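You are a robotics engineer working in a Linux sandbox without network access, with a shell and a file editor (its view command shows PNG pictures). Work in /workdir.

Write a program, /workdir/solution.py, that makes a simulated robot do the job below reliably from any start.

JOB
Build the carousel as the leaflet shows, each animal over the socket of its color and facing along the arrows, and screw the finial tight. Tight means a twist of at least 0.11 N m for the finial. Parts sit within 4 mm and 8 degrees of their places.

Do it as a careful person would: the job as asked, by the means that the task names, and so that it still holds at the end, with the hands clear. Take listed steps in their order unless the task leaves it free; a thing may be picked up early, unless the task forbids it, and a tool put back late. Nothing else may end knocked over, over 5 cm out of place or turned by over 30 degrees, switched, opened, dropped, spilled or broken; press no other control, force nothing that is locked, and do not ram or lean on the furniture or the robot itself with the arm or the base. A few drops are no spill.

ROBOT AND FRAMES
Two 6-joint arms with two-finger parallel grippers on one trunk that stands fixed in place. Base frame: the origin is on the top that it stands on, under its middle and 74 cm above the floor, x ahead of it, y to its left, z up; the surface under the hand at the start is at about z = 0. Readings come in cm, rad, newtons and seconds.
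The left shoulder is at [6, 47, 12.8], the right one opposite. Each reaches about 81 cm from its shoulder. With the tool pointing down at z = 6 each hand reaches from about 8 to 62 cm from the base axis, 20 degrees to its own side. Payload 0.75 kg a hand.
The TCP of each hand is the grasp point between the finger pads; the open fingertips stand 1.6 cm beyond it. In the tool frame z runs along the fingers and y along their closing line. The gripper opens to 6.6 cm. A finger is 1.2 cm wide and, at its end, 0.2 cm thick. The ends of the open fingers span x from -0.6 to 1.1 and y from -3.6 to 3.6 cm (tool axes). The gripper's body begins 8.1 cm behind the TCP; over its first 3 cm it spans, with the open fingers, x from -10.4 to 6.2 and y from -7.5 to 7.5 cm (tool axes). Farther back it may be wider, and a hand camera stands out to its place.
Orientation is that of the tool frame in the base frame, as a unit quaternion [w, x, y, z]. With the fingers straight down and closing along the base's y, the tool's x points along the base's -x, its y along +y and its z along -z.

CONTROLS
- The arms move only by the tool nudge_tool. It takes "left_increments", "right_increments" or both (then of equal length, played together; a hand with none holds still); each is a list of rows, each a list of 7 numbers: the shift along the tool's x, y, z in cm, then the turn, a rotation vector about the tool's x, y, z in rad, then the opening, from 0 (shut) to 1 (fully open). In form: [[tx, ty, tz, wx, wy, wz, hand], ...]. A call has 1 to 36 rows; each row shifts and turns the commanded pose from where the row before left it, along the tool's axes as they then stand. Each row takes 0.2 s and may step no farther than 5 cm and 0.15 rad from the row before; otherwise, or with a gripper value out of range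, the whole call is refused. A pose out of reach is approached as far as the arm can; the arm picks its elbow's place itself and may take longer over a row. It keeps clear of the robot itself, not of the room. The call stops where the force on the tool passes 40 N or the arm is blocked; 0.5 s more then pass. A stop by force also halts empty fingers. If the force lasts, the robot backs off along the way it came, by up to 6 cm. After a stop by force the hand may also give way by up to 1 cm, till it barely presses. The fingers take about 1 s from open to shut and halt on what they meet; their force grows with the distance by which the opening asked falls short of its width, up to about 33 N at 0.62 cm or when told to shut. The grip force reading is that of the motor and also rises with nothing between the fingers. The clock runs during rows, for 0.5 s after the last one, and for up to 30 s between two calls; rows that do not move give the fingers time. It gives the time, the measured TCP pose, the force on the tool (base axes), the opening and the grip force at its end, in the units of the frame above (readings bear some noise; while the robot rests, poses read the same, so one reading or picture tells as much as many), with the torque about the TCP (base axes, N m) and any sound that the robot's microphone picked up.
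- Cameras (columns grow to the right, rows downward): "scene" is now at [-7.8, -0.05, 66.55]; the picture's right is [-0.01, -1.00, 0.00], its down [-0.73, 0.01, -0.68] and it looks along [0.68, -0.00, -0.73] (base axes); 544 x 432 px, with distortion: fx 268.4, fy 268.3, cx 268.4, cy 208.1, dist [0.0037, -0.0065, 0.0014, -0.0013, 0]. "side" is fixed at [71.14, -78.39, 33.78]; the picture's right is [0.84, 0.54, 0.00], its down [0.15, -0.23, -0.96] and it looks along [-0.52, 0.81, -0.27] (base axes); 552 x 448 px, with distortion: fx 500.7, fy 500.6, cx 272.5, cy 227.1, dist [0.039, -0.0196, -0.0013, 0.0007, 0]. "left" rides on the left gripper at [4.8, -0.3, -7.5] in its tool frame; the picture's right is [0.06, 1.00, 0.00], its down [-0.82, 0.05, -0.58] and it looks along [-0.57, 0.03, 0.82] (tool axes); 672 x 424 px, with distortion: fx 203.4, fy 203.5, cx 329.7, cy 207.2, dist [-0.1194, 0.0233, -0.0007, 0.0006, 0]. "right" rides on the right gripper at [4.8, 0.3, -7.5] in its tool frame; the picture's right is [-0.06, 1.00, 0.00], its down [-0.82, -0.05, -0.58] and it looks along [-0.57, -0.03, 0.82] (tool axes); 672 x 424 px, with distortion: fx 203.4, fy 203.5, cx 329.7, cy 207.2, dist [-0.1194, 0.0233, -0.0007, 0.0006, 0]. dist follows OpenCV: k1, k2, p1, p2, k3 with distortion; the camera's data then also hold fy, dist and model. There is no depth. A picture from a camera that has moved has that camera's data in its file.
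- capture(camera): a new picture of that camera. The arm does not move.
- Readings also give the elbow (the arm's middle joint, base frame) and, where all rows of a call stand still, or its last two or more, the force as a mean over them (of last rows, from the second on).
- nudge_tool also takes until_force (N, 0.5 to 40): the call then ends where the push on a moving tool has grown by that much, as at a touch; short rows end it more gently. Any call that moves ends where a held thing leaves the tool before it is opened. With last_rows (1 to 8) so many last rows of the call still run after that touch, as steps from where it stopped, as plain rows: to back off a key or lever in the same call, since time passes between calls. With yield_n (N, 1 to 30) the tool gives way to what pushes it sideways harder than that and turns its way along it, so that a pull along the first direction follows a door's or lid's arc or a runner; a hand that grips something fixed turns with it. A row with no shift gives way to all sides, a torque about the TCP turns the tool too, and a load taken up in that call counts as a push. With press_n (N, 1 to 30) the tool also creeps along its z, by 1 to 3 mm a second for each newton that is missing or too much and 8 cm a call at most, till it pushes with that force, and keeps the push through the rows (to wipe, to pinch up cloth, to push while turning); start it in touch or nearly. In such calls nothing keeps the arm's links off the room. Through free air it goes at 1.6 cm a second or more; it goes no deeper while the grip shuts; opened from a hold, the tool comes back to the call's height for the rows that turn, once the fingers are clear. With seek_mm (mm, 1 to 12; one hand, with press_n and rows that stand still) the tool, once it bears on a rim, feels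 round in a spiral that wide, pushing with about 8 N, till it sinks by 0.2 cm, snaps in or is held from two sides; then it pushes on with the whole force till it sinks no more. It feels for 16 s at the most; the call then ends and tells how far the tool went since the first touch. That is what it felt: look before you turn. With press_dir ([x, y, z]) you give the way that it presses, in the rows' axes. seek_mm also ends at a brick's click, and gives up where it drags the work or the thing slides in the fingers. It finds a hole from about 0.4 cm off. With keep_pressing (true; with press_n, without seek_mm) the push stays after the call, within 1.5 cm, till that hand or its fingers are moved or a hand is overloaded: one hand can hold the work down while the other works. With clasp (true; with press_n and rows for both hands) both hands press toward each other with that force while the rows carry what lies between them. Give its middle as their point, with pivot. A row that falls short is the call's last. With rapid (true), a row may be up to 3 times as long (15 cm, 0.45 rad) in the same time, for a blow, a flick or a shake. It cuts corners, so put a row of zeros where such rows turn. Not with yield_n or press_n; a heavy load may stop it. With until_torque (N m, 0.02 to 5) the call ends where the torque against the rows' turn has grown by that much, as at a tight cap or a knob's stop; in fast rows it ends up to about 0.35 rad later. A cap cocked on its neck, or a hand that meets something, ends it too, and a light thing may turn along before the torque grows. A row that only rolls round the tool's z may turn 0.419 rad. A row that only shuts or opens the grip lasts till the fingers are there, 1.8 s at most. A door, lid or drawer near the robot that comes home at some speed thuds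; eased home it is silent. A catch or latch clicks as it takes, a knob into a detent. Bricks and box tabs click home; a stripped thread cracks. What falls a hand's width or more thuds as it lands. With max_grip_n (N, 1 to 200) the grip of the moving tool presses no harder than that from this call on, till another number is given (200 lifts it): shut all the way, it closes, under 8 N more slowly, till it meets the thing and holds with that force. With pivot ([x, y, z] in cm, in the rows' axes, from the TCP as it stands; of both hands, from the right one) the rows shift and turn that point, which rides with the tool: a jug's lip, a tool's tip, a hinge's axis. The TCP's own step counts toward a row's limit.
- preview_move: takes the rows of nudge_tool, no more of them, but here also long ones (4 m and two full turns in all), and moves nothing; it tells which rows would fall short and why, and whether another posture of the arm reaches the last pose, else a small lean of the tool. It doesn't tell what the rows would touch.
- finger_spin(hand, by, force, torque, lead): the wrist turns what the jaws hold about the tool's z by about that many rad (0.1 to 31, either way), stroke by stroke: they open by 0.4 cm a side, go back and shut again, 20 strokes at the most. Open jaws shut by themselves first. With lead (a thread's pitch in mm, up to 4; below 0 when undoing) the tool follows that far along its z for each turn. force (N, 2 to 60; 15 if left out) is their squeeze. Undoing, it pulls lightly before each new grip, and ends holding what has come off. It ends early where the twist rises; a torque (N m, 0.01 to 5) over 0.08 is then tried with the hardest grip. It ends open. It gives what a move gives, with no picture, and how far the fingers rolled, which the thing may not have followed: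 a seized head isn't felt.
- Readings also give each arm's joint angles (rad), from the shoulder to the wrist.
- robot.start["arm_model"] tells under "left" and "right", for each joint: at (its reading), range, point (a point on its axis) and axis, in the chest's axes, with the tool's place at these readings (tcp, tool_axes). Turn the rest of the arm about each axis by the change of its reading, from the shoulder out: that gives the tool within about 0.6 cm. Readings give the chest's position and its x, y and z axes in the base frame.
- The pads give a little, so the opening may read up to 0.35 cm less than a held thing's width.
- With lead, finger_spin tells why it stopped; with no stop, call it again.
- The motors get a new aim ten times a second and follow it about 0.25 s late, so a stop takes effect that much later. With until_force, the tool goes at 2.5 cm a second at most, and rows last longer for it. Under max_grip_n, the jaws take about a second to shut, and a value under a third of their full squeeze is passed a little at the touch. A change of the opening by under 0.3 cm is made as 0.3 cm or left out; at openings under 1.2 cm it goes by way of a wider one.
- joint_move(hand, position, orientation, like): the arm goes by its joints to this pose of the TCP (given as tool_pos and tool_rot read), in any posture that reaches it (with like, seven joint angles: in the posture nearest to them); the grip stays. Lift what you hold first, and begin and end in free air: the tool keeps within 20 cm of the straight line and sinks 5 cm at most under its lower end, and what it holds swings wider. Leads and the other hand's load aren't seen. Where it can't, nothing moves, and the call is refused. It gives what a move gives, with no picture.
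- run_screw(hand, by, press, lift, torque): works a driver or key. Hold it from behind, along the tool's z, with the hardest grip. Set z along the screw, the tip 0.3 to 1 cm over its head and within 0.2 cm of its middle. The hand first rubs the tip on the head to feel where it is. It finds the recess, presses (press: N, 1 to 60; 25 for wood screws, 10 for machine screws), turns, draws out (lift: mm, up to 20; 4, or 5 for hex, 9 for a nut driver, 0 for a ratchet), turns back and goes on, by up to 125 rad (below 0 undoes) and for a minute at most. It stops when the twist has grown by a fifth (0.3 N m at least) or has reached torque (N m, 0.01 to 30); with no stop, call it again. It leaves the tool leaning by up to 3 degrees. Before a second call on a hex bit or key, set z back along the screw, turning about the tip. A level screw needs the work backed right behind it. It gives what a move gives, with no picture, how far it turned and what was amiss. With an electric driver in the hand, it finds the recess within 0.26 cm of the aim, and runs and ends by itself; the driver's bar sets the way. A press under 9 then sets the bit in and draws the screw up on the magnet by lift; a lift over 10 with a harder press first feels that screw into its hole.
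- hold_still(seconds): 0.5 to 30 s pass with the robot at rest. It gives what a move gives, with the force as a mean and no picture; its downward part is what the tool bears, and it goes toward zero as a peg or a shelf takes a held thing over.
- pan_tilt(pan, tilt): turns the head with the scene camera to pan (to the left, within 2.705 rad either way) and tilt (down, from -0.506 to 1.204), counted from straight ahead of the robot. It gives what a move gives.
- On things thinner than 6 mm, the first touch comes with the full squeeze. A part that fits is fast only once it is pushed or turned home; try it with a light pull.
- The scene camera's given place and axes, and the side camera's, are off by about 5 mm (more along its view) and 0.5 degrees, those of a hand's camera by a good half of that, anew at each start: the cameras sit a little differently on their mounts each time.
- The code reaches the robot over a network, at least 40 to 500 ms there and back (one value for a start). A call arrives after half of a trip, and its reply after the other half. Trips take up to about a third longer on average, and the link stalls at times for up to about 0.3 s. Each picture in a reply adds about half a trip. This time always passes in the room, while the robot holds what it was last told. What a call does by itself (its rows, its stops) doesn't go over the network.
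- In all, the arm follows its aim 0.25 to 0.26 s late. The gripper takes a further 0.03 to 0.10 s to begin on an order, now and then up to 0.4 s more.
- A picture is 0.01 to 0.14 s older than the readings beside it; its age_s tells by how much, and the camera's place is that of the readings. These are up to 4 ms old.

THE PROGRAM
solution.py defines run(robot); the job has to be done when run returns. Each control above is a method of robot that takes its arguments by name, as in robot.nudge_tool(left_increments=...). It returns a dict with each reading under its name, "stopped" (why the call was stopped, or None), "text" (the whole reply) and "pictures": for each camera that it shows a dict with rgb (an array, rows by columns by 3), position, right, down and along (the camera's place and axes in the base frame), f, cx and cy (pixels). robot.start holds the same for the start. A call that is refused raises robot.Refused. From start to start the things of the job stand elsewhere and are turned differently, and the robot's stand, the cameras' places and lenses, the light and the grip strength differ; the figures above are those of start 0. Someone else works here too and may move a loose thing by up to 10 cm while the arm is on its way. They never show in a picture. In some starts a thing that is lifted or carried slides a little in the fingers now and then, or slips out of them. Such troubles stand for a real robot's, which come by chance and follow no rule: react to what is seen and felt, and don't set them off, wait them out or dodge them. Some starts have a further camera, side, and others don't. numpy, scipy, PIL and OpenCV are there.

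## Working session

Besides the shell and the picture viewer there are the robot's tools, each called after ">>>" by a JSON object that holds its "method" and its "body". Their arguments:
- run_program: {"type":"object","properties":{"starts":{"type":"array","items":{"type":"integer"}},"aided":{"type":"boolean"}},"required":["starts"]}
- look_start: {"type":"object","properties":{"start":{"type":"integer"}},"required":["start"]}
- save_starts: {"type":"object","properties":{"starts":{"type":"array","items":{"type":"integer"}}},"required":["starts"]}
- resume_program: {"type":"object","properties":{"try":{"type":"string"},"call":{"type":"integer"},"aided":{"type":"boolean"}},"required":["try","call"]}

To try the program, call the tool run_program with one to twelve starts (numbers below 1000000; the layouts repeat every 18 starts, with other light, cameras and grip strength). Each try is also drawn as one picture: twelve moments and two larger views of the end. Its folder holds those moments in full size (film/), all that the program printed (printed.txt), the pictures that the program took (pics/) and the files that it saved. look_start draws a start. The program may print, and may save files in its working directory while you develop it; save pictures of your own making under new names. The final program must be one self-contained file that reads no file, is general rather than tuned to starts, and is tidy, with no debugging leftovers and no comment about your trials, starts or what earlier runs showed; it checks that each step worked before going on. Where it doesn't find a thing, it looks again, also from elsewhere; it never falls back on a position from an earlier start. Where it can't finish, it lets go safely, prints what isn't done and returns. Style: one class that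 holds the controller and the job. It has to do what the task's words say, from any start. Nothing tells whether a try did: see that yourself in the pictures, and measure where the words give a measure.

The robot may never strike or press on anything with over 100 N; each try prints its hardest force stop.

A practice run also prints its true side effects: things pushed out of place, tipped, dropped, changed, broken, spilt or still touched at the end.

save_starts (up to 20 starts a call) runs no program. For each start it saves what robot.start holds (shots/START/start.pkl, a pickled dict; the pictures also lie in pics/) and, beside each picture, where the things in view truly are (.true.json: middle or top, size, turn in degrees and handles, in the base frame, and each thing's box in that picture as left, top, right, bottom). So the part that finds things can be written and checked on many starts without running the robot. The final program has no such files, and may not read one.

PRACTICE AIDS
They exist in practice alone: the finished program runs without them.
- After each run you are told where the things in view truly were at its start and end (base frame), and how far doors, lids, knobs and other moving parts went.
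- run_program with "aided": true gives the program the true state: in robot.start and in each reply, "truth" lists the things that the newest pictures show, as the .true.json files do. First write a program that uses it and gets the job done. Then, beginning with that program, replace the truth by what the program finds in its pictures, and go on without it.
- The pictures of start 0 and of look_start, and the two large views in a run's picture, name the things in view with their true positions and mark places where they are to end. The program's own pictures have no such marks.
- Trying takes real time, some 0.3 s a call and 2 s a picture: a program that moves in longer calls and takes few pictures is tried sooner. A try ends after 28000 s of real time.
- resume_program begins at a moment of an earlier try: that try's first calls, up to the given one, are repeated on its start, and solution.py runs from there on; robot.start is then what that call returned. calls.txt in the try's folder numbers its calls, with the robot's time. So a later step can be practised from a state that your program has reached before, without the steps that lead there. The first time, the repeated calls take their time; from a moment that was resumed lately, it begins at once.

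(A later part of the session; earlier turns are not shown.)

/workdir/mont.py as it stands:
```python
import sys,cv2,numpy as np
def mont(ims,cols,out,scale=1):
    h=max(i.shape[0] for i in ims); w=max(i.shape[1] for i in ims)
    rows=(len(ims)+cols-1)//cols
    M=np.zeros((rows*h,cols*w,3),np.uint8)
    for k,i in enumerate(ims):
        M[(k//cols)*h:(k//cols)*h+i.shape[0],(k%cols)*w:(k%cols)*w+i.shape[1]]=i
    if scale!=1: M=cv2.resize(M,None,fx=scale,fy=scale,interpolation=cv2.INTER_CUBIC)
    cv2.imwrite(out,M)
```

```bash
cd /workdir && cat runs/028_start3/trace.txt | cut -c1-260 | head -330
```

```text
  anchor 1  
  anchor 4  
-- washer None call 43 t 84.4
 sweep 44
 examine 49 snail -> snail [-16.2 12.5 0.1] lean 0
 plan left cost 4.2 w 3.2 tilt 15 at [-8.5 12.5 2.0] lean 0 
  feel 56 [0.0 0.7 -1.3 0.0 -0.1 -0.0] sh 0.81 w 2.88
-- washer None call 56 t 104.5
  feel 58 [-0.1 -0.0 0.0 0.0 -0.2 -0.0] sh 0.46 w 2.88
  mouth [-0.1 0.7 -0.0] sh 0.78
  feel 60 [-0.0 -0.0 0.0 0.0 -0.1 -0.0] sh 0.39 w 2.88
  feel 88 [-2.0 -0.1 -0.0 -0.0 0.1 -0.0] sh 0.46 w 2.88
  enter True [-0.3 -1.5 -1.7] [-0.8 -0.5 -5.5] [-1.2 -0.5 -7.1] [-1.0 0.1 -4.1] [-1.1 -0.2 -6.5] [-0.2 -0.5 -3.8] [-0.6 -0.5 -6.8] [-0.8 -0.5 -5.4] [-0.7 0.1 -7.7]
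  release 89 [0.42 -0.12 15.61] F [1 -4 4]
  verify washer [0.0 0.0 0.0 0.0 0.0 0.0] sh 0.00 cov [0.61 0.00]
  verify washer [0.0 0.0 0.0 0.0 0.0 0.0] sh 0.00 cov [0.75 0.00]
  verify washer [0.0 0.0 0.0 0.0 0.0 0.0] sh 0.00 cov [0.75 0.00]
 examine 102 washer -> None [0.0 0.0 3.4] lean 0
Setback: the washer does not show in its place
-- washer None call 103 t 189.2
 sweep 104
 examine 110 washer -> None [-16.8 12.4 0.0] lean 0
 examine 115 duck -> duck [-3.5 -34.8 1.3] lean 0
 examine 119 duck -> yellow drum [14.0 -1.2 1.2] lean 0
 sweep 122
 examine 128 washer -> None [-16.8 12.4 0.0] lean 0
 sweep 130
 examine 134 washer -> washer [4.0 0.9 3.6] lean 0
 plan left cost 8.9 w 3.2 tilt 15 at [4.0 0.9 3.6] lean 0 
  feel 143 [0.0 0.7 0.7 -0.1 -0.0 -0.1] sh 0.62 w 3.06
-- washer None call 143 t 253.6
  feel 146 [0.1 0.1 -0.3 0.0 -0.2 -0.0] sh 0.49 w 3.06
  mouth [-0.3 -0.3 -0.0] sh 0.49
  feel 148 [-0.1 0.0 0.1 0.0 0.1 0.0] sh 0.60 w 3.06
  feel 170 [-0.0 0.1 0.5 -0.0 -0.1 -0.0] sh 0.22 w 3.06
  enter True [-0.8 -1.6 -2.2] [-0.8 -1.0 -6.8] [-0.7 -1.4 -7.2] [-0.4 0.3 -6.8] [0.5 -0.7 -8.1]
  release 171 [0.04 -0.04 12.26] F [6 -12 2]
  verify washer [1.2 0.5 -2.0 -0.0 -0.0 -0.7] sh 0.92 cov [0.65 0.73]
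-- platform None call 174 t 305.4
 sweep 175
 examine 179 platform -> platform [7.5 20.7 1.1] lean 0
 plan left cost 2.7 w 2.8 tilt 45 at [7.5 20.7 1.1] lean 0 
  mouth [1.1 -0.3 -0.0] sh 0.68
  feel 195 [-1.0 0.9 -0.6 -0.7 0.5 -0.3] sh 0.71 w 2.95
-- platform None call 195 t 342.9
  feel 198 [0.1 0.1 0.4 0.1 -0.1 0.0] sh 0.72 w 2.95
  feel 200 [0.0 -0.1 0.0 -0.1 0.0 -0.0] sh 0.74 w 2.95
  feel 217 [-0.0 -0.0 -0.0 0.0 -0.3 0.1] sh 0.74 w 2.95
  enter True [1.9 -1.2 1.0] [1.0 0.7 1.1] [-0.3 -0.2 -5.9] [-0.8 -0.3 -11.0]
  release 218 [0.11 -0.46 4.13] F [-2 0 4]
  platform [23.1 1.9 0.8] JUMP
  verify platform [0.0 0.1 0.9 -0.4 -0.0 0.1] sh 0.78 cov [0.61 0.93]
-- teal drum None call 221 t 391.5
 sweep 222
 examine 227 teal drum -> teal drum [17.7 -9.3 1.4] lean 0
 examine 231 canopy -> canopy [8.9 -22.1 1.3] lean 0
 plan left cost 2.7 w 3.0 tilt 45 at [17.7 -9.3 1.4] lean 0 
  feel 246 [0.1 0.8 0.6 0.3 -0.8 0.3] sh 0.87 w 2.70
-- teal drum None call 246 t 435.3
  feel 249 [-0.2 -0.0 0.1 0.0 0.2 0.0] sh 0.89 w 2.70
  mouth [0.6 0.4 0.0] sh 0.53
  feel 251 [0.0 0.0 -0.0 0.1 -0.1 0.1] sh 0.91 w 2.70
  feel 255 [0.0 -0.0 -0.1 0.0 0.1 -0.0] sh 0.91 w 2.70
  enter True [-0.7 0.0 -7.3] [-0.5 -1.4 -10.1]
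  release 256 [0.06 -0.06 6.92] F [1 -2 4]
  verify teal drum [1.7 0.1 0.2 -0.1 -0.6 0.9] sh 0.98 cov [0.69 0.92]
-- yellow drum None call 259 t 458.2
 sweep 260
 plan left cost 1.7 w 3.0 tilt 45 at [14.0 -1.2 1.2] lean 0 
  feel 272 [0.2 0.8 0.1 0.2 0.4 0.3] sh 0.93 w 2.86
-- yellow drum None call 272 t 480.2
  feel 275 [-0.2 0.0 0.1 0.1 -0.1 0.1] sh 0.84 w 2.86
  mouth [2.9 0.9 0.0] sh 0.52
  feel 277 [0.0 -0.0 -0.0 0.0 0.0 0.1] sh 0.92 w 2.86
  feel 297 [1.4 -0.0 -0.0 -0.3 -3.8 -0.3] sh 0.89 w 2.71
  enter True [1.1 -0.9 0.2] [0.3 0.7 0.0] [-1.8 -1.7 -6.4] [-2.2 -2.3 -10.4]
  release 298 [0.27 -0.35 10.85] F [-3 4 8]
  verify yellow drum [0.3 0.1 0.5 0.0 -0.0 1.4] sh 0.96 cov [0.44 1.00]
-- pole blue call 301 t 531.5
 sweep 302
 plan left cost 1.0 w 0.8 tilt 45 at [-5.5 36.5 1.2] lean 0 
  feel 313 [-0.8 0.3 0.1 0.0 -0.1 0.0] sh 0.53 w 0.67
-- pole blue call 313 t 548.2
  feel 315 [0.3 0.2 0.1 0.2 -0.5 0.2] sh 0.66 w 0.67
  platform [23.4 1.5 -0.3] 
  mouth [-0.1 0.0 -0.0] sh 0.76
  feel 317 [-0.1 0.3 -0.2 -0.2 -0.3 -0.2] sh 0.80 w 0.67
  feel 326 [0.5 0.1 -0.0 0.2 1.2 0.2] sh 0.73 w 0.67
  enter True [-2.1 0.9 -5.9] [-3.0 2.3 -12.5]
  release 327 [5.54 2.00 4.75] F [2 0 4]
  platform [21.8 1.9 -0.1] 
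  verify pole [-0.5 -0.4 -0.7 -0.1 -0.2 0.2] sh 0.63 cov [0.54 0.89]
-- pole pink call 330 t 574.4
 sweep 331
 plan left cost 0.9 w 0.8 tilt 45 at [0.5 36.5 1.2] lean 0 
  feel 342 [0.0 1.0 -0.5 0.3 0.4 0.3] sh 0.71 w 0.66
-- pole pink call 342 t 587.7
  feel 345 [-0.3 -0.0 0.0 -0.0 -0.1 -0.0] sh 0.70 w 0.66
  platform [21.7 0.8 -1.0] 
  mouth [0.4 0.1 -0.0] sh 0.89
  feel 347 [-0.0 -0.0 0.1 0.1 0.1 0.1] sh 0.82 w 0.66
  feel 355 [0.6 -0.0 0.0 -0.3 1.3 -0.3] sh 0.88 w 0.65
  enter True [0.1 1.0 -6.6] [-0.2 1.3 -11.5]
  release 356 [-1.86 5.20 4.89] F [2 -9 -2]
  platform [21.7 0.7 -1.2] 
  verify pole [0.4 -0.5 0.2 -0.4 0.1 -0.5] sh 0.84 cov [0.60 0.86]
-- pole green call 359 t 612.9
 sweep 360
 plan left cost 0.9 w 0.8 tilt 45 at [6.5 36.5 1.2] lean 0 
  feel 368 [-0.1 0.7 -0.3 0.1 1.2 0.1] sh 0.76 w 0.67
-- pole green call 368 t 630.4
  feel 371 [-0.2 0.0 -0.0 -0.2 -0.2 -0.1] sh 0.91 w 0.67
  platform [21.1 0.6 -1.4] 
  mouth [0.1 -0.0 -0.0] sh 0.82
  feel 373 [0.1 0.1 0.2 -0.2 0.4 -0.2] sh 0.70 w 0.67
  feel 387 [0.3 -0.0 0.2 -0.0 0.7 -0.0] sh 0.78 w 0.67
  enter True [0.9 1.3 -2.0] [-0.3 0.7 -6.5] [0.0 1.3 -12.1]
  release 388 [-5.19 -2.35 4.59] F [2 -10 -2]
  platform [21.0 1.6 -0.8] 
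  verify pole [-0.1 -0.5 -0.4 0.1 -0.1 -0.3] sh 0.74 cov [0.56 0.89]
-- pole yellow call 391 t 669.9
 sweep 392
 plan left cost 1.2 w 0.8 tilt 45 at [12.5 36.5 1.2] lean 0 
  feel 404 [-0.2 0.7 -0.0 0.1 0.9 0.1] sh 0.75 w 0.67
-- pole yellow call 404 t 692.0
  feel 407 [-0.2 0.1 -0.0 -0.1 0.2 -0.1] sh 0.77 w 0.67
  platform [21.3 1.4 -0.5] 
  mouth [0.0 0.1 -0.0] sh 0.95
  feel 410 [0.2 -0.0 0.1 -0.0 0.1 -0.0] sh 0.91 w 0.67
  feel 422 [0.2 0.3 0.1 -0.1 1.0 -0.1] sh 0.90 w 0.67
  enter True [-0.9 0.5 -7.6] [-1.4 0.8 -13.6]
  release 423 [2.32 -5.52 4.47] F [4 -14 -0]
  platform [20.6 0.6 -0.2] 
  verify pole [0.2 -0.0 -0.0 0.3 0.1 -0.6] sh 0.77 cov [0.49 0.90]
-- short bead yellow call 426 t 724.0
 sweep 427
  anchor 428  
 examine 433 short bead -> short bead [-17.7 -35.4 0.0] lean 0
 examine 437 short bead -> short bead [7.3 -38.7 1.3] lean 0
 examine 441 long bead -> long bead [-11.8 -31.9 1.2] lean 0
 plan right cost 2.3 w 1.9 tilt 15 at [-17.7 -35.4 0.0] lean 0 
  feel 456 [2.7 0.6 0.7 0.0 0.4 0.1] sh 0.73 w 1.67
-- short bead yellow call 456 t 771.6
  feel 458 [-0.1 0.0 0.1 0.1 -0.8 0.0] sh 0.68 w 1.67
  platform [20.7 1.1 -2.1] 
  mouth [-0.4 -0.2 0.0] sh 0.93
  feel 460 [-0.1 0.0 0.1 0.0 0.3 0.0] sh 0.68 w 1.67
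  feel 470 [0.0 -0.0 -0.3 0.0 -0.4 -0.0] sh 0.56 w 1.67
  enter True [0.7 0.6 -1.5] [0.6 -1.0 -4.0] [0.3 -1.7 -11.1]
  release 471 [2.45 -5.76 5.87] F [3 2 9]
  platform [23.3 1.4 -2.3] 
  verify short bead [0.5 -0.1 -0.1 0.0 -0.1 -0.5] sh 0.89 cov [0.46 0.83]
-- short bead pink call 474 t 798.0
 sweep 475
  anchor 476  
 examine 480 whale -> crown ring [12.3 -37.2 1.3] lean 0
 plan right cost 3.0 w 1.9 tilt 38 at [7.3 -38.7 1.3] lean 0 
  feel 488 [-0.8 0.4 -0.5 -0.1 0.6 -0.1] sh 0.74 w 1.69
-- short bead pink call 488 t 814.6
  feel 491 [-0.1 0.1 0.0 0.0 0.2 0.0] sh 0.59 w 1.69
  platform [23.1 0.4 -2.1] 
  mouth [-2.1 1.2 -0.0] sh 0.75
  feel 495 [0.0 0.1 -0.1 -0.0 0.4 -0.0] sh 0.67 w 1.69
  feel 501 [0.1 -0.1 0.2 -0.0 -0.4 -0.0] sh 0.60 w 1.69
  enter True [-0.4 -1.2 -4.7] [-0.2 -1.8 -10.1]
  release 502 [-2.33 5.17 9.71] F [5 17 -1]
  platform [23.7 0.4 -2.1] 
  verify short bead [-1.1 0.3 -0.1 0.0 0.1 0.7] sh 0.71 cov [0.46 0.76]
-- long bead green call 505 t 841.2
 sweep 506
 examine 510 long bead -> long bead [22.9 -43.1 1.0] lean 90
 plan right cost 1.3 w 1.9 tilt 15 at [-11.8 -31.9 1.2] lean 0 
  feel 525 [1.2 0.5 0.0 0.2 -0.1 0.0] sh 0.70 w 1.80
-- long bead green call 525 t 867.2
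  feel 527 [-0.3 -0.1 0.5 0.1 -0.2 0.0] sh 0.60 w 1.80
  platform [23.1 0.7 -1.8] 
  mouth [-0.2 -0.9 -0.0] sh 0.88
  feel 529 [0.0 0.1 -0.1 0.1 -0.5 0.0] sh 0.60 w 1.80
  enter False [1.0 0.0 -2.3] [-1.2 -1.8 -2.0] [-0.5 0.6 -2.5] [-0.9 -1.6 -2.3] [-0.1 -0.0 -2.0]
Setback: the long bead does not go in
-- long bead green call 561 t 935.4
  feel 563 [-0.2 -0.2 0.3 -0.1 0.5 -0.0] sh 0.65 w 1.80
  platform [22.1 1.5 -2.3] 
  mouth [-0.3 -0.5 -0.0] sh 0.92
  feel 565 [-0.0 0.1 0.1 0.1 -0.5 0.0] sh 0.66 w 1.80
  enter False [0.0 0.7 -2.7] [2.7 -0.4 -2.4] [0.7 1.3 -2.5] [-0.9 0.5 -2.8] [-1.9 2.7 -2.5] [-2.4 -0.4 -2.9]
Setback: the long bead does not go in
-- long bead green call 602 t 1008.7
  feel 605 [0.1 0.1 -0.2 0.0 0.1 0.0] sh 0.55 w 1.80
  platform [20.5 0.9 -2.2] 
  mouth [-0.4 -0.9 -0.0] sh 0.92
  feel 609 [0.2 0.1 -0.1 0.0 0.2 0.0] sh 0.43 w 1.80
  enter False [-0.9 1.8 -2.6] [-2.1 -0.7 -0.8] [0.3 0.3 -2.7] [1.0 1.3 -2.3] [-3.0 0.8 -2.4] [-2.2 1.0 -2.4] [1.1 3.3 -2.5]
Setback: the long bead does not go in
-- long bead green call 644 t 1088.3
  feel 646 [-0.0 -0.1 -0.1 0.1 -0.4 0.0] sh 0.55 w 1.80
  platform [19.7 1.0 -2.5] 
  mouth [-0.5 -0.8 -0.0] sh 0.92
  feel 648 [-0.1 0.0 0.2 -0.0 -0.1 0.0] sh 0.46 w 1.80
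  enter False [-1.8 3.6 -2.8] [2.4 0.7 -2.1] [-1.9 -2.1 -2.4] [-0.6 2.8 -2.7] [-1.7 -1.2 -2.7] [-1.0 0.5 -2.6] [2.5 1.5 -2.4]
Setback: the long bead does not go in
-- long bead green call 687 t 1164.2
  feel 689 [0.1 -0.1 -0.5 -0.1 1.0 -0.0] sh 0.77 w 1.80
  release 691 [-24.99 -21.42 -0.04] F [-1 -0 5]
 examine 697 long bead -> long bead [-25.1 -21.3 -0.1] lean 0
-- long bead green call 697 t 1183.0
 sweep 698
 plan right cost 1.4 w 1.9 tilt 38 at [-25.1 -21.3 -0.1] lean 0 
  feel 705 [-1.0 0.4 -0.1 -0.0 0.6 -0.0] sh 0.61 w 1.69
-- long bead green call 705 t 1193.0
  feel 707 [0.1 0.1 -0.8 0.1 -0.1 0.1] sh 0.64 w 1.69
  platform [19.1 0.7 -2.5] 
  mouth [0.3 -0.6 -0.0] sh 0.98
  feel 709 [0.2 0.0 -0.4 -0.0 0.2 -0.0] sh 0.67 w 1.69
  feel 716 [-0.3 0.0 0.7 -0.1 -0.7 -0.1] sh 0.59 w 1.69
  enter True [1.0 -0.9 -7.9] [0.6 0.1 -9.3]
  release 717 [-5.38 -2.03 6.00] F [1 1 3]
  platform [17.2 1.1 -2.5] 
  verify long bead [0.5 1.3 -0.8 -0.0 -0.4 -2.0] sh 0.93 cov [0.47 0.81]
-- long bead blue call 720 t 1214.4
 sweep 721
 plan right cost 4.2 w 1.9 tilt 52 at [22.9 -43.1 1.0] lean 90 
  anchor 722  
  feel 730 [-2.6 0.5 -0.1 -0.1 0.7 -0.1] sh 0.82 w 1.69
-- long bead blue call 730 t 1230.3
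  feel 732 [-0.2 -0.1 0.3 -0.0 -0.7 -0.0] sh 0.78 w 1.69
  platform [17.4 2.3 -2.8] 
  mouth [-0.3 -0.2 0.0] sh 0.95
  feel 735 [-0.1 -0.0 0.1 -0.1 0.4 -0.2] sh 0.79 w 1.69
  enter False [-0.0 -0.3 0.1] [-0.5 1.2 -1.1] [1.2 -0.4 -0.8] [-1.2 -1.2 -0.8] [0.1 0.0 -0.7]
Setback: the long bead does not go in
-- long bead blue call 763 t 1294.8
  feel 765 [0.1 0.1 -0.1 0.0 -0.2 0.0] sh 0.77 w 1.69
  platform [17.2 1.4 -3.4] 
  mouth [-2.4 -2.7 -0.0] sh 0.56
  feel 768 [0.0 0.0 -0.0 -0.1 -0.1 -0.1] sh 0.85 w 1.69
  feel 791 [-0.3 0.0 0.5 -0.0 -0.3 -0.0] sh 0.79 w 1.69
  enter True [-0.7 -1.6 -0.4] [-0.1 0.3 -0.5] [0.7 -0.9 -4.8] [-0.3 -1.3 -10.3]
  release 792 [5.56 1.38 8.12] F [2 0 2]
  platform [17.4 1.5 -2.8] 
  verify long bead [0.1 0.2 -0.4 -0.5 -0.0 0.5] sh 0.80 cov [0.57 0.86]
-- rabbit pink call 795 t 1341.8
 sweep 796
  anchor 797  
 examine 802 rabbit -> rabbit [-15.4 36.6 -0.0] lean 0
 plan left cost 4.4 w 1.6 tilt 45 at [-15.4 36.6 -0.0] lean 0 
Setback: the left arm stopped: short of its goal
  anchor 804  
-- rabbit pink call 805 t 1360.8
 sweep 806
 plan left cost 6.4 w 1.6 tilt 45 at [-15.4 36.6 -0.0] lean 0 
  feel 814 [1.1 0.7 -0.9 0.1 -1.4 0.3] sh 0.65 w 1.55
-- rabbit pink call 814 t 1370.8
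  feel 816 [-0.5 0.0 0.4 0.1 0.6 0.1] sh 0.74 w 1.55
  platform [17.2 0.1 -0.4] 
  mouth [-0.4 0.8 -0.0] sh 0.77
  feel 819 [0.0 0.0 0.0 0.1 0.0 0.0] sh 0.74 w 1.55
  feel 827 [-0.1 -0.0 0.2 -0.0 -0.4 -0.0] sh 0.75 w 1.55
  enter True [1.0 0.2 -6.7] [0.9 -0.2 -10.6]
  release 828 [-1.42 5.39 7.48] F [1 -0 3]
  platform [17.2 0.1 -0.4] 
  verify rabbit [-1.0 0.7 -0.3 0.4 0.2 -1.4] sh 0.86 cov [0.30 0.79]
-- duck yellow call 831 t 1392.9
 sweep 832
 plan right cost 1.5 w 1.6 tilt 38 at [-3.5 -34.8 1.3] lean 0 
  feel 844 [-0.7 0.6 -0.1 0.2 0.2 0.0] sh 0.81 w 1.55
-- duck yellow call 844 t 1407.8
  feel 846 [0.2 0.2 -0.4 0.0 -0.2 0.1] sh 0.53 w 1.55
  platform [17.2 0.1 -0.4] 
  mouth [-0.3 -3.9 0.0] sh 0.84
  feel 849 [-0.1 -0.1 0.0 0.0 0.2 0.1] sh 0.73 w 1.55
  feel 853 [-0.1 0.0 0.2 -0.1 0.3 0.0] sh 0.63 w 1.55
  enter True [-0.2 0.9 -7.4] [0.3 0.5 -12.0]
  release 854 [1.99 -5.68 7.36] F [1 1 5]
  platform [19.2 0.2 -2.5] 
  verify duck [0.2 2.1 2.6 0.5 0.1 -2.1] sh 0.61 cov [0.54 0.88]
-- snail green call 857 t 1428.9
 sweep 858
 plan left cost 1.5 w 1.6 tilt 38 at [-16.2 12.5 0.1] lean 0 
  feel 867 [-0.6 0.7 -0.6 0.0 -0.7 0.3] sh 0.84 w 1.54
-- snail green call 867 t 1447.2
  feel 870 [-0.2 0.0 0.4 0.1 -0.2 0.2] sh 0.81 w 1.54
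  platform [19.7 0.7 -0.7] 
  mouth [0.0 0.2 -0.0] sh 0.73
  feel 873 [0.0 -0.0 -0.0 0.1 -0.1 -0.1] sh 0.80 w 1.54
  feel 881 [0.0 -0.0 -0.0 0.0 -0.3 -0.0] sh 0.72 w 1.54
  enter True [-0.3 0.6 -5.9] [-0.8 1.0 -12.3]
  release 882 [-5.31 -2.24 8.97] F [0 -1 3]
  platform [22.0 0.4 -0.0] 
  verify snail [0.7 1.8 1.3 0.3 -0.1 -2.1] sh 0.80 cov [0.54 0.79]
-- whale blue call 885 t 1473.7
 sweep 886
 examine 890 whale -> whale [-13.7 -6.3 0.1] lean 0
 examine 895 finial -> finial [-14.3 -16.0 0.1] lean 0
 plan right cost 7.6 w 1.6 tilt 15 at [-13.7 -6.3 0.1] lean 0 rest [-20.5 4.0 0.0]
  feel 908 [0.8 0.6 -0.4 0.1 -0.6 0.2] sh 0.78 w 1.53
  feel 910 [0.0 0.1 -0.0 -0.0 -0.3 -0.1] sh 0.82 w 1.53
  release 913 [-20.31 4.09 0.11] F [0 2 9]
 examine 920 whale -> whale [-20.3 4.3 0.1] lean 0
-- whale blue call 920 t 1539.8
 sweep 921
 plan left cost 1.2 w 1.6 tilt 38 at [-20.3 4.3 0.1] lean 0 
  feel 933 [-0.0 0.7 0.8 0.1 -0.5 0.0] sh 0.71 w 1.54
-- whale blue call 933 t 1554.7
  feel 935 [0.2 0.0 -0.3 -0.0 0.6 -0.0] sh 0.69 w 1.54
  platform [22.0 1.0 0.1] 
  mouth [-1.1 -0.1 0.0] sh 0.85
  feel 937 [-0.1 0.0 0.4 0.0 -0.1 -0.1] sh 0.73 w 1.54
  feel 945 [0.0 0.0 -0.2 -0.0 -0.7 -0.0] sh 0.68 w 1.54
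  enter True [0.7 0.2 -6.9] [0.4 -0.8 -11.8]
  release 946 [5.61 1.91 9.10] F [1 0 3]
  platform [20.9 0.9 0.6] 
  verify whale [-1.5 -0.4 0.7 -0.3 0.1 1.3] sh 0.88 cov [0.60 0.80]
-- canopy None call 949 t 1575.7
  platform [20.0 0.5 -0.3] 
  verify snail [0.6 1.7 0.8 0.3 0.1 -2.3] sh 0.83 cov [0.84 0.92]
  platform [19.8 0.5 0.1] 
  verify duck [1.1 1.8 1.0 0.0 -0.1 -2.3] sh 0.47 cov [0.66 0.81]
  platform [20.2 -0.2 0.3] 
  verify rabbit [0.2 0.2 1.1 -0.2 0.3 -3.1] sh 0.68 cov [0.34 0.77]
  platform [20.3 -0.3 0.0] 
  verify whale [-1.6 -1.3 0.3 -0.0 0.3 1.7] sh 0.77 cov [0.71 0.95]
 sweep 958
 plan right cost 1.2 w 2.6 tilt 45 at [8.9 -22.1 1.3] lean 0 
  mouth [-5.3 -3.9 -0.0] sh 0.51
  feel 970 [-1.3 0.5 -1.4 -0.1 0.2 0.2] sh 0.73 w 2.55
-- canopy None call 970 t 1605.0
  feel 972 [-0.1 0.2 0.1 -0.0 -0.1 0.1] sh 0.66 w 2.55
  feel 975 [0.1 0.1 0.0 -0.0 -0.0 0.1] sh 0.67 w 2.55
  enter False [-0.4 0.4 1.8] [1.2 0.1 1.6] [0.8 -0.4 1.7] [-2.4 -1.8 1.9] [-1.7 -0.3 1.6]
```

```bash
cd /workdir && grep -n -B14 -A8 "Setback" runs/028_start14/trace.txt | cut -c1-200
```

```text
155-  feel 475 [0.9 0.4 -0.0 -0.2 0.6 -0.0] sh 0.73 w 1.69
156--- long bead blue call 475 t 745.1
157-  feel 477 [-0.0 0.1 0.1 0.0 -0.1 0.0] sh 0.68 w 1.69
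158-  platform [174.9 -1.3 -0.7] 
159-  mouth [-0.1 0.2 0.0] sh 0.96
160-  feel 480 [-0.0 -0.1 0.1 -0.0 0.2 0.0] sh 0.65 w 1.69
161-  feel 496 [-0.0 0.0 0.0 -0.0 0.3 -0.0] sh 0.58 w 1.69
162-  enter True [-0.6 0.7 -2.8] [-0.0 0.7 -2.4] [0.8 -0.8 -6.0] [0.4 -0.8 -11.8]
163-  release 497 [-5.81 0.33 5.97] F [-0 0 4]
164-  platform [174.5 0.2 -1.7] 
165-  verify long bead [-0.5 -0.6 0.3 -0.2 0.2 -0.9] sh 0.69 cov [0.50 0.79]
166--- rabbit pink call 500 t 788.9
167- examine 509 rabbit -> rabbit [-13.2 36.3 0.8] lean 90
168- plan left cost 37.4 w 5.1 tilt 120 at [-13.2 36.3 0.8] lean 90 rest [3.0 25.1 2.0]
169:Setback: the left arm stopped: stopped in row 1 (left hand): the force on the tool passed its limit at 46 N (the readings are from after the stop); the commanded pose is now the measured one
170-  anchor 516 stopped in row 1 (left hand): the force on the tool passed its limit a 
171--- rabbit pink call 517 t 830.9
172- plan left cost 39.4 w 5.1 tilt 120 at [-13.2 36.3 0.8] lean 90 rest [3.0 25.1 2.0]
173:Setback: the left arm stopped: stopped in row 1 (left hand): the force on the tool passed its limit at 42 N (the readings are from after the stop); the commanded pose is now the measured one
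174-  anchor 529 stopped in row 1 (left hand): the force on the tool passed its limit a 
175--- rabbit pink call 530 t 848.0
176- plan left cost 41.4 w 5.1 tilt 120 at [-13.2 36.3 0.8] lean 90 rest [3.0 25.1 2.0]
177:Setback: the left arm stopped: stopped in row 1 (left hand): the force on the tool passed its limit at 41 N (the readings are from after the stop); the commanded pose is now the measured one
178-  anchor 542 stopped in row 1 (left hand): the force on the tool passed its limit a 
179--- rabbit pink call 543 t 866.3
180- plan left cost 43.4 w 5.1 tilt 120 at [-13.2 36.3 0.8] lean 90 rest [3.0 25.1 2.0]
181-  feel 559 [0.5 0.6 0.4 -0.2 0.6 0.3] sh 0.69 w 4.99
182-  feel 561 [-0.0 0.1 -0.0 -0.1 0.0 0.4] sh 0.75 w 4.99
183-  release 563 [3.00 25.16 2.10] F [-1 1 8]
184- examine 569 rabbit -> rabbit [3.1 25.2 2.0] lean 90
185--- rabbit pink call 569 t 901.6
```

```bash
cd /workdir && cat runs/028_start3/trace.txt | cut -c1-260 | tail -n +328; cat t27.py; cat t24.py; cat t25.py; cat t59.py
```

```text
  feel 972 [-0.1 0.2 0.1 -0.0 -0.1 0.1] sh 0.66 w 2.55
  feel 975 [0.1 0.1 0.0 -0.0 -0.0 0.1] sh 0.67 w 2.55
  enter False [-0.4 0.4 1.8] [1.2 0.1 1.6] [0.8 -0.4 1.7] [-2.4 -1.8 1.9] [-1.7 -0.3 1.6]
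Setback: the canopy does not go in
-- canopy None call 1003 t 1666.3
  feel 1005 [0.0 0.0 -0.1 -0.0 -1.2 -0.1] sh 0.62 w 2.55
  feel 1008 [0.1 0.0 0.1 0.1 -0.1 -0.1] sh 0.68 w 2.55
  enter False [-1.5 2.4 1.7] [0.6 -1.4 1.7] [0.3 1.5 1.6] [-0.3 -1.5 1.7] [2.5 1.0 1.8] [-1.3 0.2 2.0]
Setback: the canopy does not go in
-- canopy None call 1044 t 1739.0
  feel 1046 [0.1 -0.1 0.0 0.0 -1.0 -0.1] sh 0.69 w 2.55
  feel 1049 [-0.1 0.1 -0.1 0.1 0.1 -0.0] sh 0.68 w 2.55
  enter False [2.1 -1.1 1.9] [3.0 2.9 1.5] [0.6 2.6 1.6] [0.4 -3.3 2.0] [-2.3 1.1 1.8] [-1.1 -1.7 1.9] [1.9 -2.8 1.9]
Setback: the canopy does not go in
-- canopy None call 1091 t 1822.6
  feel 1093 [0.2 -0.1 -0.0 -0.1 -2.9 -0.1] sh 0.63 w 2.55
  feel 1096 [-0.1 -0.1 -0.0 -0.2 0.0 0.1] sh 0.67 w 2.55
  enter False [4.2 0.2 1.8] [-4.0 0.2 1.8] [-0.4 4.1 1.8] [-1.3 -3.7 1.2] [2.5 3.3 1.3] [2.3 1.3 1.3] [-3.2 2.7 1.3]
Setback: the canopy does not go in
-- canopy None call 1139 t 1907.3
  feel 1142 [0.4 0.0 -0.5 -0.1 0.7 0.1] sh 0.84 w 2.55
  release 1144 [0.54 -24.44 1.29] F [-1 -2 6]
  anchor 1149  
 examine 1151 canopy -> canopy [0.6 -24.1 1.2] lean 0
-- canopy None call 1151 t 1929.7
  platform [19.9 1.1 -2.0] 
  verify snail [-0.3 1.0 -0.2 0.3 0.1 -1.7] sh 0.74 cov [0.75 0.90]
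  platform [20.2 1.4 -2.2] 
  verify duck [-0.6 0.4 2.5 0.0 0.2 -3.6] sh 0.59 cov [0.62 0.93]
  platform [20.1 1.6 1.4] 
  verify rabbit [0.0 0.2 1.3 -0.2 -0.0 -2.7] sh 0.68 cov [0.91 0.88]
  platform [21.1 2.1 0.4] 
  verify whale [-1.0 -0.5 0.9 -0.0 -0.3 2.1] sh 0.82 cov [0.66 0.94]
 sweep 1161
 plan right cost 1.2 w 2.6 tilt 45 at [0.6 -24.1 1.2] lean 0 
  mouth [1.1 -2.1 -0.0] sh 0.43
  feel 1171 [-1.5 0.4 -1.3 -0.2 0.1 -0.0] sh 0.83 w 2.53
-- canopy None call 1171 t 1959.2
  feel 1173 [-0.1 0.0 -0.1 -0.1 -0.1 0.1] sh 0.68 w 2.53
  feel 1176 [0.0 0.1 0.0 -0.1 -0.0 0.2] sh 0.68 w 2.53
  feel 1204 [-0.0 0.1 0.1 -0.1 -1.6 0.1] sh 0.70 w 2.53
  enter True [0.6 -1.5 -4.9] [1.2 -1.0 -6.0] [0.2 0.4 -5.6] [0.5 0.8 -6.1] [-0.0 0.1 -2.4] [0.5 -0.4 -7.3] [0.8 -0.3 -9.9]
  release 1205 [0.16 -0.15 14.35] F [-1 -2 5]
  verify canopy [-0.5 -1.9 1.6 0.3 -0.3 0.6] sh 0.82 cov [0.62 1.00]
-- crown ring None call 1208 t 2015.3
 sweep 1209
 plan right cost 2.0 w 2.8 tilt 38 at [12.3 -37.2 1.3] lean 0 
  feel 1221 [2.6 0.8 0.5 0.0 1.1 0.1] sh 0.87 w 2.51
-- crown ring None call 1221 t 2035.0
  feel 1224 [-0.8 -0.2 1.2 0.1 1.2 -0.0] sh 0.77 w 2.51
  mouth [1.2 0.2 0.0] sh 0.73
  feel 1227 [-0.2 -0.1 0.6 -0.1 -0.0 -0.1] sh 0.76 w 2.51
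  enter False [0.8 -1.0 -2.6] [-0.0 0.8 -0.1] [0.5 -0.7 -1.1] [-1.1 0.1 -0.1] [1.5 1.9 -0.2]
Setback: the crown ring does not go in
ABORTED
-- end call 1259 t 2105.8
  feel 1261 [0.5 -0.1 -1.0 -0.0 -1.1 -0.0] sh 0.88 w 2.51
  release 1263 [0.40 -21.38 1.28] F [-1 -1 8]
 examine 1269 crown ring -> crown ring [0.3 -21.1 1.3] lean 0
Not done: the crown ring
Not done: the finial
Not done: screwing the finial tight
calls 1270 clock 2124.7 cpu 60
# log listing: python3 t27.py RUN a b
import pickle,sys,numpy as np
from scipy.spatial.transform import Rotation as R
np.set_printoptions(precision=2,suppress=True,linewidth=200)
st,log=pickle.load(open('runs/%s/log.pkl'%sys.argv[1],'rb')); base=int(sys.argv[4]) if len(sys.argv)>4 else 0
for i,(n,k,x) in enumerate(log,1+base):
    if not int(sys.argv[2])<=i<=int(sys.argv[3]): continue
    if isinstance(x,str): print(i,n,x); continue
    if n=='capture': print(i,'capture',k); continue
    h='left' if 'left_increments' in k or k.get('hand')=='left' else 'right'
    print(i,n[:6],h[0],len(k.get(h+'_increments',[])),'t%.0f'%x['clock'],np.array(x[h+'_tool_pos']),'F',np.array(x[h+'_force']).round(0),'T',np.array(x[h+'_torque']),'w %.2f g %.0f'%(x[h+'_width'],x[h+'_finger_force']),x['stopped'] or '',x.get('sound',''), x['text'][:150] if 'out of' in x['text'] or 'short' in x['text'] else '')
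# replay a run with its own program, collecting views
import sys,importlib.util,io,contextlib,pickle,numpy as np
from replay import Replay
def collect(d):
    sp=importlib.util.spec_from_file_location('old',d+'/solution.py'); M=importlib.util.module_from_spec(sp); sp.loader.exec_module(M)
    out=[]; L=M.CarouselBuilder.look; H=M.CarouselBuilder.head_view
    def look(b,arm):
        v=L(b,arm); f=sys._getframe(1).f_code.co_name
        out.append(dict(call=M.BASE_CALL+len(b.robot.log),by=f,picture=v.picture,reading=v.reading,arm=arm.name,width=arm.width,state=M.snapshot(b))); return v
    def head(b):
        v=H(b); out.append(dict(call=M.BASE_CALL+len(b.robot.log),by='head',picture=v.picture,pose=v.pose,free=v.free.copy(),state=M.snapshot(b))); return v
    M.CarouselBuilder.look=look; M.CarouselBuilder.head_view=head; M.guard=lambda s:None
    import os; R=Replay(d); R.log=R.log[:int(os.environ.get('UPTO',9999))]; M.OFFLINE=True; M.CarouselBuilder.finish=lambda b:None
    with contextlib.redirect_stdout(io.StringIO()): M.run(R)
    pickle.dump(out,open(d+'/views.pkl','wb')); return out
def load(d,keep=lambda c:True):
    import os,solution as S
    d='runs/'+d; out=pickle.load(open(d+'/views.pkl','rb')) if os.path.exists(d+'/views.pkl') else collect(d); V={}
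    first=next((o for o in out if o['by'] not in('calibrate',)),out[-1])
    for o in out:
        if not keep(o['call']): continue
        b=S.restore(None,(first if o['by']=='calibrate' else o)['state'])
        if o['by']=='head': v=S.make_view(o['picture'],o['pose'],b.head_gain); v.free=o['free']
        else: arm=next(a for a in b.arms if a.name==o['arm']); v=b.hand_view(arm,o['picture'],o['reading'],o['width']); v.arm=arm
        v.b=b; v.by=o['by']; v.call=o['call']; V[o['call']]=v
    return V
if __name__=='__main__':
    V=load(sys.argv[1]); print([(c,v.by) for c,v in V.items()])
# montage: python3 t25.py [cols=4] [half=100] RUN:call,call RUN:call...
from t24 import *; from dbg import *; from solution import *
opt=dict(a.split('=') for a in sys.argv[1:] if '=' in a); ims=[]; half=int(opt.get('half',100)); size=int(opt.get('size',400))
for a in sys.argv[1:]:
    if '=' in a: continue
    run,cs=a.split(':'); V=load(run,lambda c:any(0<=c-int(k)<=25 for k in cs.split(','))); calls=sorted(V)
    for c in map(int,cs.split(',')):
        v=V[c]; items=[]
        if v.by!='head':
            a=v.arm; nxt=V[calls[min(calls.index(c)+1,len(calls)-1)]].b; na=next(x for x in nxt.arms if x.name==a.name)
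            if a.load: items=[(a.load.shape.pieces,v.tool@na.hold,(0,255,0))]
        if opt.get('all'): items+=[(t.shape.pieces,t.pose,(0,255,255)) for t in v.b.things if t.sure and (v.by=='head' or t is not v.arm.load)]
        centre=(336,int(opt.get('y',190))) if v.by!='head' else project(v,[(0,0,8)])[0]
        im=show(v,items,centre,half,size/2/half); cv2.putText(im,str(c),(5,20),0,.7,(0,255,255),2); ims.append(im)
mont(ims,int(opt.get('cols',4)),'v/a.png')
# mouth sightings: RUN:call,...
from t24 import *; from dbg import *; from solution import *
ims=[]
for a in sys.argv[1:]:
    run,cs=a.split(':'); cs=list(map(int,cs.split(','))); V=load(run,lambda c:c in cs)
    for c in cs:
        v=V[c]; b=v.b; arm=v.arm; b.look=lambda a:v; b.check_load=lambda a:None; shape=arm.load.shape
        st=b.station(shape,b.undone()[0][1]); RAW['feel'](b,arm); m,sh=RAW['sight_mouth'](b,v,st)
        print(run,c,shape.name,((m-st.mouth)*10).round(1),round(sh,2))
        im=showfit(v,MAST_TIP if shape is RING else MAST,shift(m-st.mouth),30,3.3,project(v,[st.mouth])[0]); cv2.putText(im,'%s:%d'%(run[9:],c),(5,20),0,.7,(0,255,255),2); ims.append(im)
mont(ims,7,'v/a.png')
```

```bash
cd /workdir && python3 t27.py 028_start14 509 562 | cut -c1-220
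```

```text
509 capture {'camera': 'left'}
510 nudge_ l 27 t825 [20.82 41.07  7.36] F [ 1. -1.  2.] T [0.12 0.18 0.01] w 6.58 g 0   
511 capture {'camera': 'left'}
512 nudge_ l 2 t826 [20.73 41.33  4.17] F [ 0. -0.  3.] T [0.04 0.22 0.09] w 6.58 g 0   
513 nudge_ l 2 t827 [20.85 41.21  2.47] F [-1. -2. 18.] T [ 0.63 -0.15 -0.24] w 6.55 g 0   
514 nudge_ l 1 t828 [20.88 41.23  2.44] F [-2. -5. 31.] T [ 0.89 -0.32 -0.01] w 6.45 g 0   
515 nudge_ l 1 t829 [20.86 41.2   2.42] F [-0. -1.  5.] T [ 0.16 -0.42 -0.13] w 6.55 g 0 stopped in row 1 (left hand): the force on the tool passed its limit at 46 N (the readings are from after the stop); the commanded 
516 joint_ l 0 t830 [20.85 41.21  2.4 ] F [ 2. -3. 16.] T [ 0.55 -0.04  0.09] w 6.53 g 0   
517 nudge_ l 2 t831 [20.95 41.38  4.64] F [ 0. -0. -6.] T [-0.05 -0.21  0.01] w 6.58 g 0   
518 capture {'camera': 'scene'}
519 nudge_ l 1 t838 [20.7  41.11  7.32] F [ 1. -1. -5.] T [-0.01 -0.22 -0.08] w 6.58 g 0   
520 capture {'camera': 'left'}
521 nudge_ l 2 t839 [20.6  41.43  3.99] F [ 1. -1.  3.] T [0.14 0.18 0.03] w 6.58 g 0   
522 nudge_ l 2 t840 [20.91 41.26  4.46] F [ 1.  0. -5.] T [-0.1  -0.24 -0.02] w 6.58 g 0   
523 nudge_ l 2 t841 [20.59 41.25  3.89] F [ 1. -0.  4.] T [ 0.17  0.24 -0.04] w 6.58 g 0   
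524 nudge_ l 2 t842 [20.89 41.39  4.45] F [ 0.  0. -5.] T [-0.08 -0.13  0.05] w 6.58 g 0   
525 nudge_ l 2 t843 [20.65 41.16  4.03] F [ 0. -2.  3.] T [ 0.15  0.21 -0.07] w 6.58 g 0   
526 nudge_ l 2 t844 [20.94 41.39  2.53] F [ 0. -2. 15.] T [ 0.43 -0.01  0.1 ] w 6.55 g 0   
527 nudge_ l 1 t845 [20.96 41.35  2.49] F [ 5. -2. 28.] T [ 1.17 -0.3  -0.24] w 6.58 g 0   
528 nudge_ l 1 t846 [20.99 41.34  2.48] F [-2.  0.  3.] T [ 0.01 -0.27  0.04] w 6.58 g 0 stopped in row 1 (left hand): the force on the tool passed its limit at 42 N (the readings are from after the stop); the commanded 
529 joint_ l 0 t847 [20.97 41.35  2.49] F [ 3. -2. 16.] T [ 0.72 -0.05 -0.03] w 6.58 g 0   
530 nudge_ l 2 t848 [21.04 41.22  4.75] F [ 0. -0. -5.] T [-0.04 -0.21 -0.06] w 6.58 g 0   
531 capture {'camera': 'scene'}
532 nudge_ l 1 t856 [20.58 41.46  7.11] F [ 0.  1. -5.] T [-0.12 -0.14  0.03] w 6.58 g 0   
533 capture {'camera': 'left'}
534 nudge_ l 2 t857 [20.35 41.28  4.12] F [ 1. -1.  3.] T [ 0.12  0.15 -0.03] w 6.58 g 0   
535 nudge_ l 2 t858 [21.24 41.31  4.36] F [-0. -1. -5.] T [-0.05 -0.05  0.08] w 6.58 g 0   
536 nudge_ l 2 t859 [20.44 41.27  4.06] F [-0.  1.  1.] T [-0.02 -0.25 -0.07] w 6.58 g 0   
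537 nudge_ l 2 t860 [21.04 41.25  4.38] F [ 1. -0. -4.] T [-0.06  0.11  0.06] w 6.58 g 0   
538 nudge_ l 2 t861 [20.44 41.3   4.16] F [ 1. -0.  4.] T [ 0.15  0.24 -0.1 ] w 6.58 g 0   
539 nudge_ l 2 t862 [20.86 41.39  2.45] F [-2. -2. 21.] T [ 0.67 -0.12 -0.11] w 6.53 g 0   
540 nudge_ l 1 t863 [20.85 41.37  2.45] F [-0. -1. 30.] T [ 1.08 -0.28 -0.19] w 6.58 g 0   
541 nudge_ l 1 t864 [20.92 41.35  2.42] F [-0. -1.  3.] T [ 0.02 -0.24  0.01] w 6.58 g 0 stopped in row 1 (left hand): the force on the tool passed its limit at 41 N (the readings are from after the stop); the commanded 
542 joint_ l 0 t865 [20.91 41.33  2.41] F [-0.  2. 10.] T [ 0.5  -0.03  0.02] w 6.60 g 0   
543 nudge_ l 2 t866 [21.24 41.2   4.67] F [-0.  0. -5.] T [ 0.   -0.25 -0.03] w 6.58 g 0   
544 capture {'camera': 'scene'}
545 nudge_ l 1 t874 [20.69 41.41  7.24] F [ 0.  0. -5.] T [-0.09 -0.22  0.01] w 6.58 g 0   
546 capture {'camera': 'left'}
547 nudge_ l 2 t875 [20.37 41.38  4.1 ] F [ 0. -1.  3.] T [0.01 0.16 0.06] w 6.58 g 0   
548 nudge_ l 2 t876 [21.07 41.11  4.43] F [ 1. -0. -5.] T [ 0.03 -0.03 -0.05] w 6.58 g 0   
549 nudge_ l 2 t877 [20.65 41.36  4.08] F [0. 0. 2.] T [-0.16 -0.19  0.02] w 6.58 g 0   
550 nudge_ l 2 t878 [20.92 41.1   4.4 ] F [ 0. -1. -4.] T [-0.02 -0.17 -0.05] w 6.58 g 0   
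551 nudge_ l 2 t880 [20.69 41.62  4.05] F [ 1. -1.  4.] T [0.02 0.23 0.05] w 6.58 g 0   
552 nudge_ l 2 t881 [20.72 41.13  2.42] F [ 1. -0. 15.] T [ 0.53 -0.04  0.  ] w 6.58 g 0   
553 nudge_ l 1 t881 [20.75 41.17  2.39] F [-4. -4. 24.] T [ 0.69 -0.28  0.01] w 6.47 g 0   
554 nudge_ l 1 t882 [20.77 41.18  2.37] F [-7. -4. 31.] T [ 0.75 -0.81  0.11] w 6.42 g 0   
555 nudge_ l 1 t883 [20.79 41.17  2.33] F [-7. -6. 31.] T [ 0.81 -0.67  0.16] w 6.42 g 0   
556 nudge_ l 1 t884 [20.8  41.19  2.33] F [ -5. -10.  35.] T [ 1.09 -0.66  0.18] w 6.37 g 0   
557 nudge_ l 2 t885 [20.93 41.83  2.3 ] F [-3. -2. 31.] T [ 0.55 -0.47  0.26] w 4.99 g 22   
558 nudge_ l 4 t887 [21.21 41.77  6.99] F [-0. -0. -6.] T [-0.09 -0.21  0.01] w 4.99 g 23   
559 capture {'camera': 'left'}
560 nudge_ l 12 t890 [37.56 30.02  7.79] F [-5.  2.  1.] T [ 0.08  0.17 -0.13] w 4.99 g 23   
561 capture {'camera': 'left'}
562 nudge_ l 5 t892 [37.15 28.73  4.43] F [1. 0. 3.] T [ 0.04  0.22 -0.19] w 4.99 g 23   
```

```bash
cd /workdir && timeout 500 python3 t24.py 028_start3 | tr -d "' " | fold -w 3000 | cut -c1-3000; cat dbg.py
```

```text
[(10,calibrate),(12,calibrate),(14,calibrate),(16,calibrate),(18,calibrate),(21,calibrate),(23,calibrate),(25,calibrate),(28,calibrate),(30,calibrate),(32,calibrate),(34,calibrate),(36,calibrate),(39,calibrate),(41,calibrate),(43,calibrate),(44,head),(47,views_of),(49,views_of),(51,grasp),(56,feel),(58,feel),(60,feel),(88,feel),(92,insert),(94,views_of),(96,views_of),(98,views_of),(100,views_of),(102,views_of),(104,head),(106,views_of),(108,views_of),(110,views_of),(113,views_of),(115,views_of),(117,views_of),(119,views_of),(122,head),(124,views_of),(126,views_of),(128,views_of),(130,views_of),(132,views_of),(134,views_of),(136,grasp),(143,feel),(146,feel),(148,feel),(170,feel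),(174,insert),(175,head),(177,views_of),(179,views_of),(181,sight_mast),(183,grasp),(195,feel),(198,feel),(200,feel),(217,feel),(221,insert),(222,head),(225,views_of),(227,views_of),(229,views_of),(231,views_of),(234,grasp),(246,feel),(249,feel),(251,feel),(255,feel),(259,insert),(260,head),(263,grasp),(272,feel),(275,feel),(277,feel),(297,feel),(301,insert),(302,head),(304,grasp),(313,feel),(315,feel),(317,feel),(326,feel),(330,insert),(331,head),(333,grasp),(342,feel),(345,feel),(347,feel),(355,feel),(359,insert),(360,head),(363,grasp),(368,feel),(371,feel),(373,feel),(387,feel),(391,insert),(392,head),(395,grasp),(404,feel),(407,feel),(410,feel),(422,feel),(426,insert),(427,head),(431,views_of),(433,views_of),(435,views_of),(437,views_of),(439,views_of),(441,views_of),(443,grasp),(456,feel),(458,feel),(460,feel),(470,feel),(474,insert),(475,head),(478,views_of),(480,views_of),(482,grasp),(488,feel),(491,feel),(495,feel),(501,feel),(505,insert),(506,head),(508,views_of),(510,views_of),(512,grasp),(525,feel),(527,feel),(529,feel),(563,feel),(565,feel),(605,feel),(609,feel),(646,feel),(648,feel),(689,feel),(695,views_of),(697,views_of),(698,head),(700,grasp),(705,feel),(707,feel),(709,feel),(716,feel),(720,insert),(721,head),(725,grasp),(730,feel),(732,feel),(735,feel),(765,feel),(768,feel),(791,feel),(795,insert),(796,head),(800,views_of),(802,views_of),(806,head),(808,grasp),(814,feel),(816,feel),(819,feel),(827,feel),(831,insert),(832,head),(835,grasp),(844,feel),(846,feel),(849,feel),(853,feel),(857,insert),(858,head),(861,grasp),(867,feel),(870,feel),(873,feel),(881,feel),(885,insert),(886,head),(888,views_of),(890,views_of),(893,views_of),(895,views_of),(897,grasp),(908,feel),(910,feel),(918,views_of),(920,views_of),(921,head),(923,grasp),(933,feel),(935,feel),(937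,feel),(945,feel),(949,insert),(951,views_of),(953,views_of),(955,views_of),(957,views_of),(958,head),(961,sight_mast),(963,grasp),(970,feel),(972,feel),(975,feel),(1005,feel),(1008,feel),(1046,feel),(1049,feel),(1093,feel),(1096,feel),(1142,feel),(1148,views_of),(1151,views_of),(1153,views_of),(1155,views_of),(1158,views_of),(1160,views_of),(1161,head),(1164,sight_mast),(1166,grasp),(1171,feel),(1173,feel),(1176,feel),(1204,feel),(1208,insert),(1209,head),(1212,grasp),(1221,feel),(1224,feel),(1227,feel)]
from mont import mont
import cv2,numpy as np
import solution as S
def show(view,items,centre=None,half=70,scale=4):
    """items: (pieces, pose, colour)"""
    im=(np.clip(view.rgb,0,1)**.8*255).astype(np.uint8)[...,::-1]
    if centre is None: x0=y0=0; x1,y1=im.shape[1],im.shape[0]
    else:
        c=np.int32(np.clip(centre,half,np.array(im.shape[1::-1])-half)); x0,y0=c-half; x1,y1=c+half
    im=cv2.resize(im[y0:y1,x0:x1],None,fx=scale,fy=scale,interpolation=cv2.INTER_CUBIC)
    for pieces,pose,col in items:
        for p in pieces:
            u=S.pixels(view,S.outline(view,S.carry(S.inverse(view.pose)@pose,p),2)[0])
            for a in (u-[x0,y0]+.5)*scale-.5:
                if np.all(np.abs(a)<5000): cv2.circle(im,tuple(np.int32(np.rint(a)).tolist()),1 if scale>2 else 0,col,-1)
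    return im
def showfit(view,shape,pose,half=50,scale=4,centre=None,reach=2):
    """model contour (white) and matched edges (green), misses (red)"""
    seen=S.inverse(view.pose)@pose
    if centre is None: centre=S.project(view,[S.spot_of(pose,shape.middle)])[0]
    im=show(view,[],centre,half,scale); c=np.int32(np.clip(centre,half,np.array(view.rgb.shape[1::-1])-half)); o=c-half
    P=lambda u:tuple(np.int32(np.rint((u-o+.5)*scale-.5)).tolist())
    for pts,spots,normals,paint,hollow in S.contours(view,shape,seen):
        off,good=S.find_edges(view,spots,normals,paint,reach,hollow)
        for u,n,d,g in zip(spots,normals,off,good):
            cv2.circle(im,P(u),1,(255,255,255) if g else (0,0,255),-1)
            if g: cv2.line(im,P(u),P(u+n*d),(0,255,0),1)
    return im
```

```bash
cd /workdir && python3 t25.py cols=4 half=80 028_start3:525,527,529,565,609,709,961,1164 && cp v/a.png v/b.png && python3 t25.py cols=4 half=120 028_start3:58,60,88,92,972,975,1176,1227
```

```text
(no output)
```

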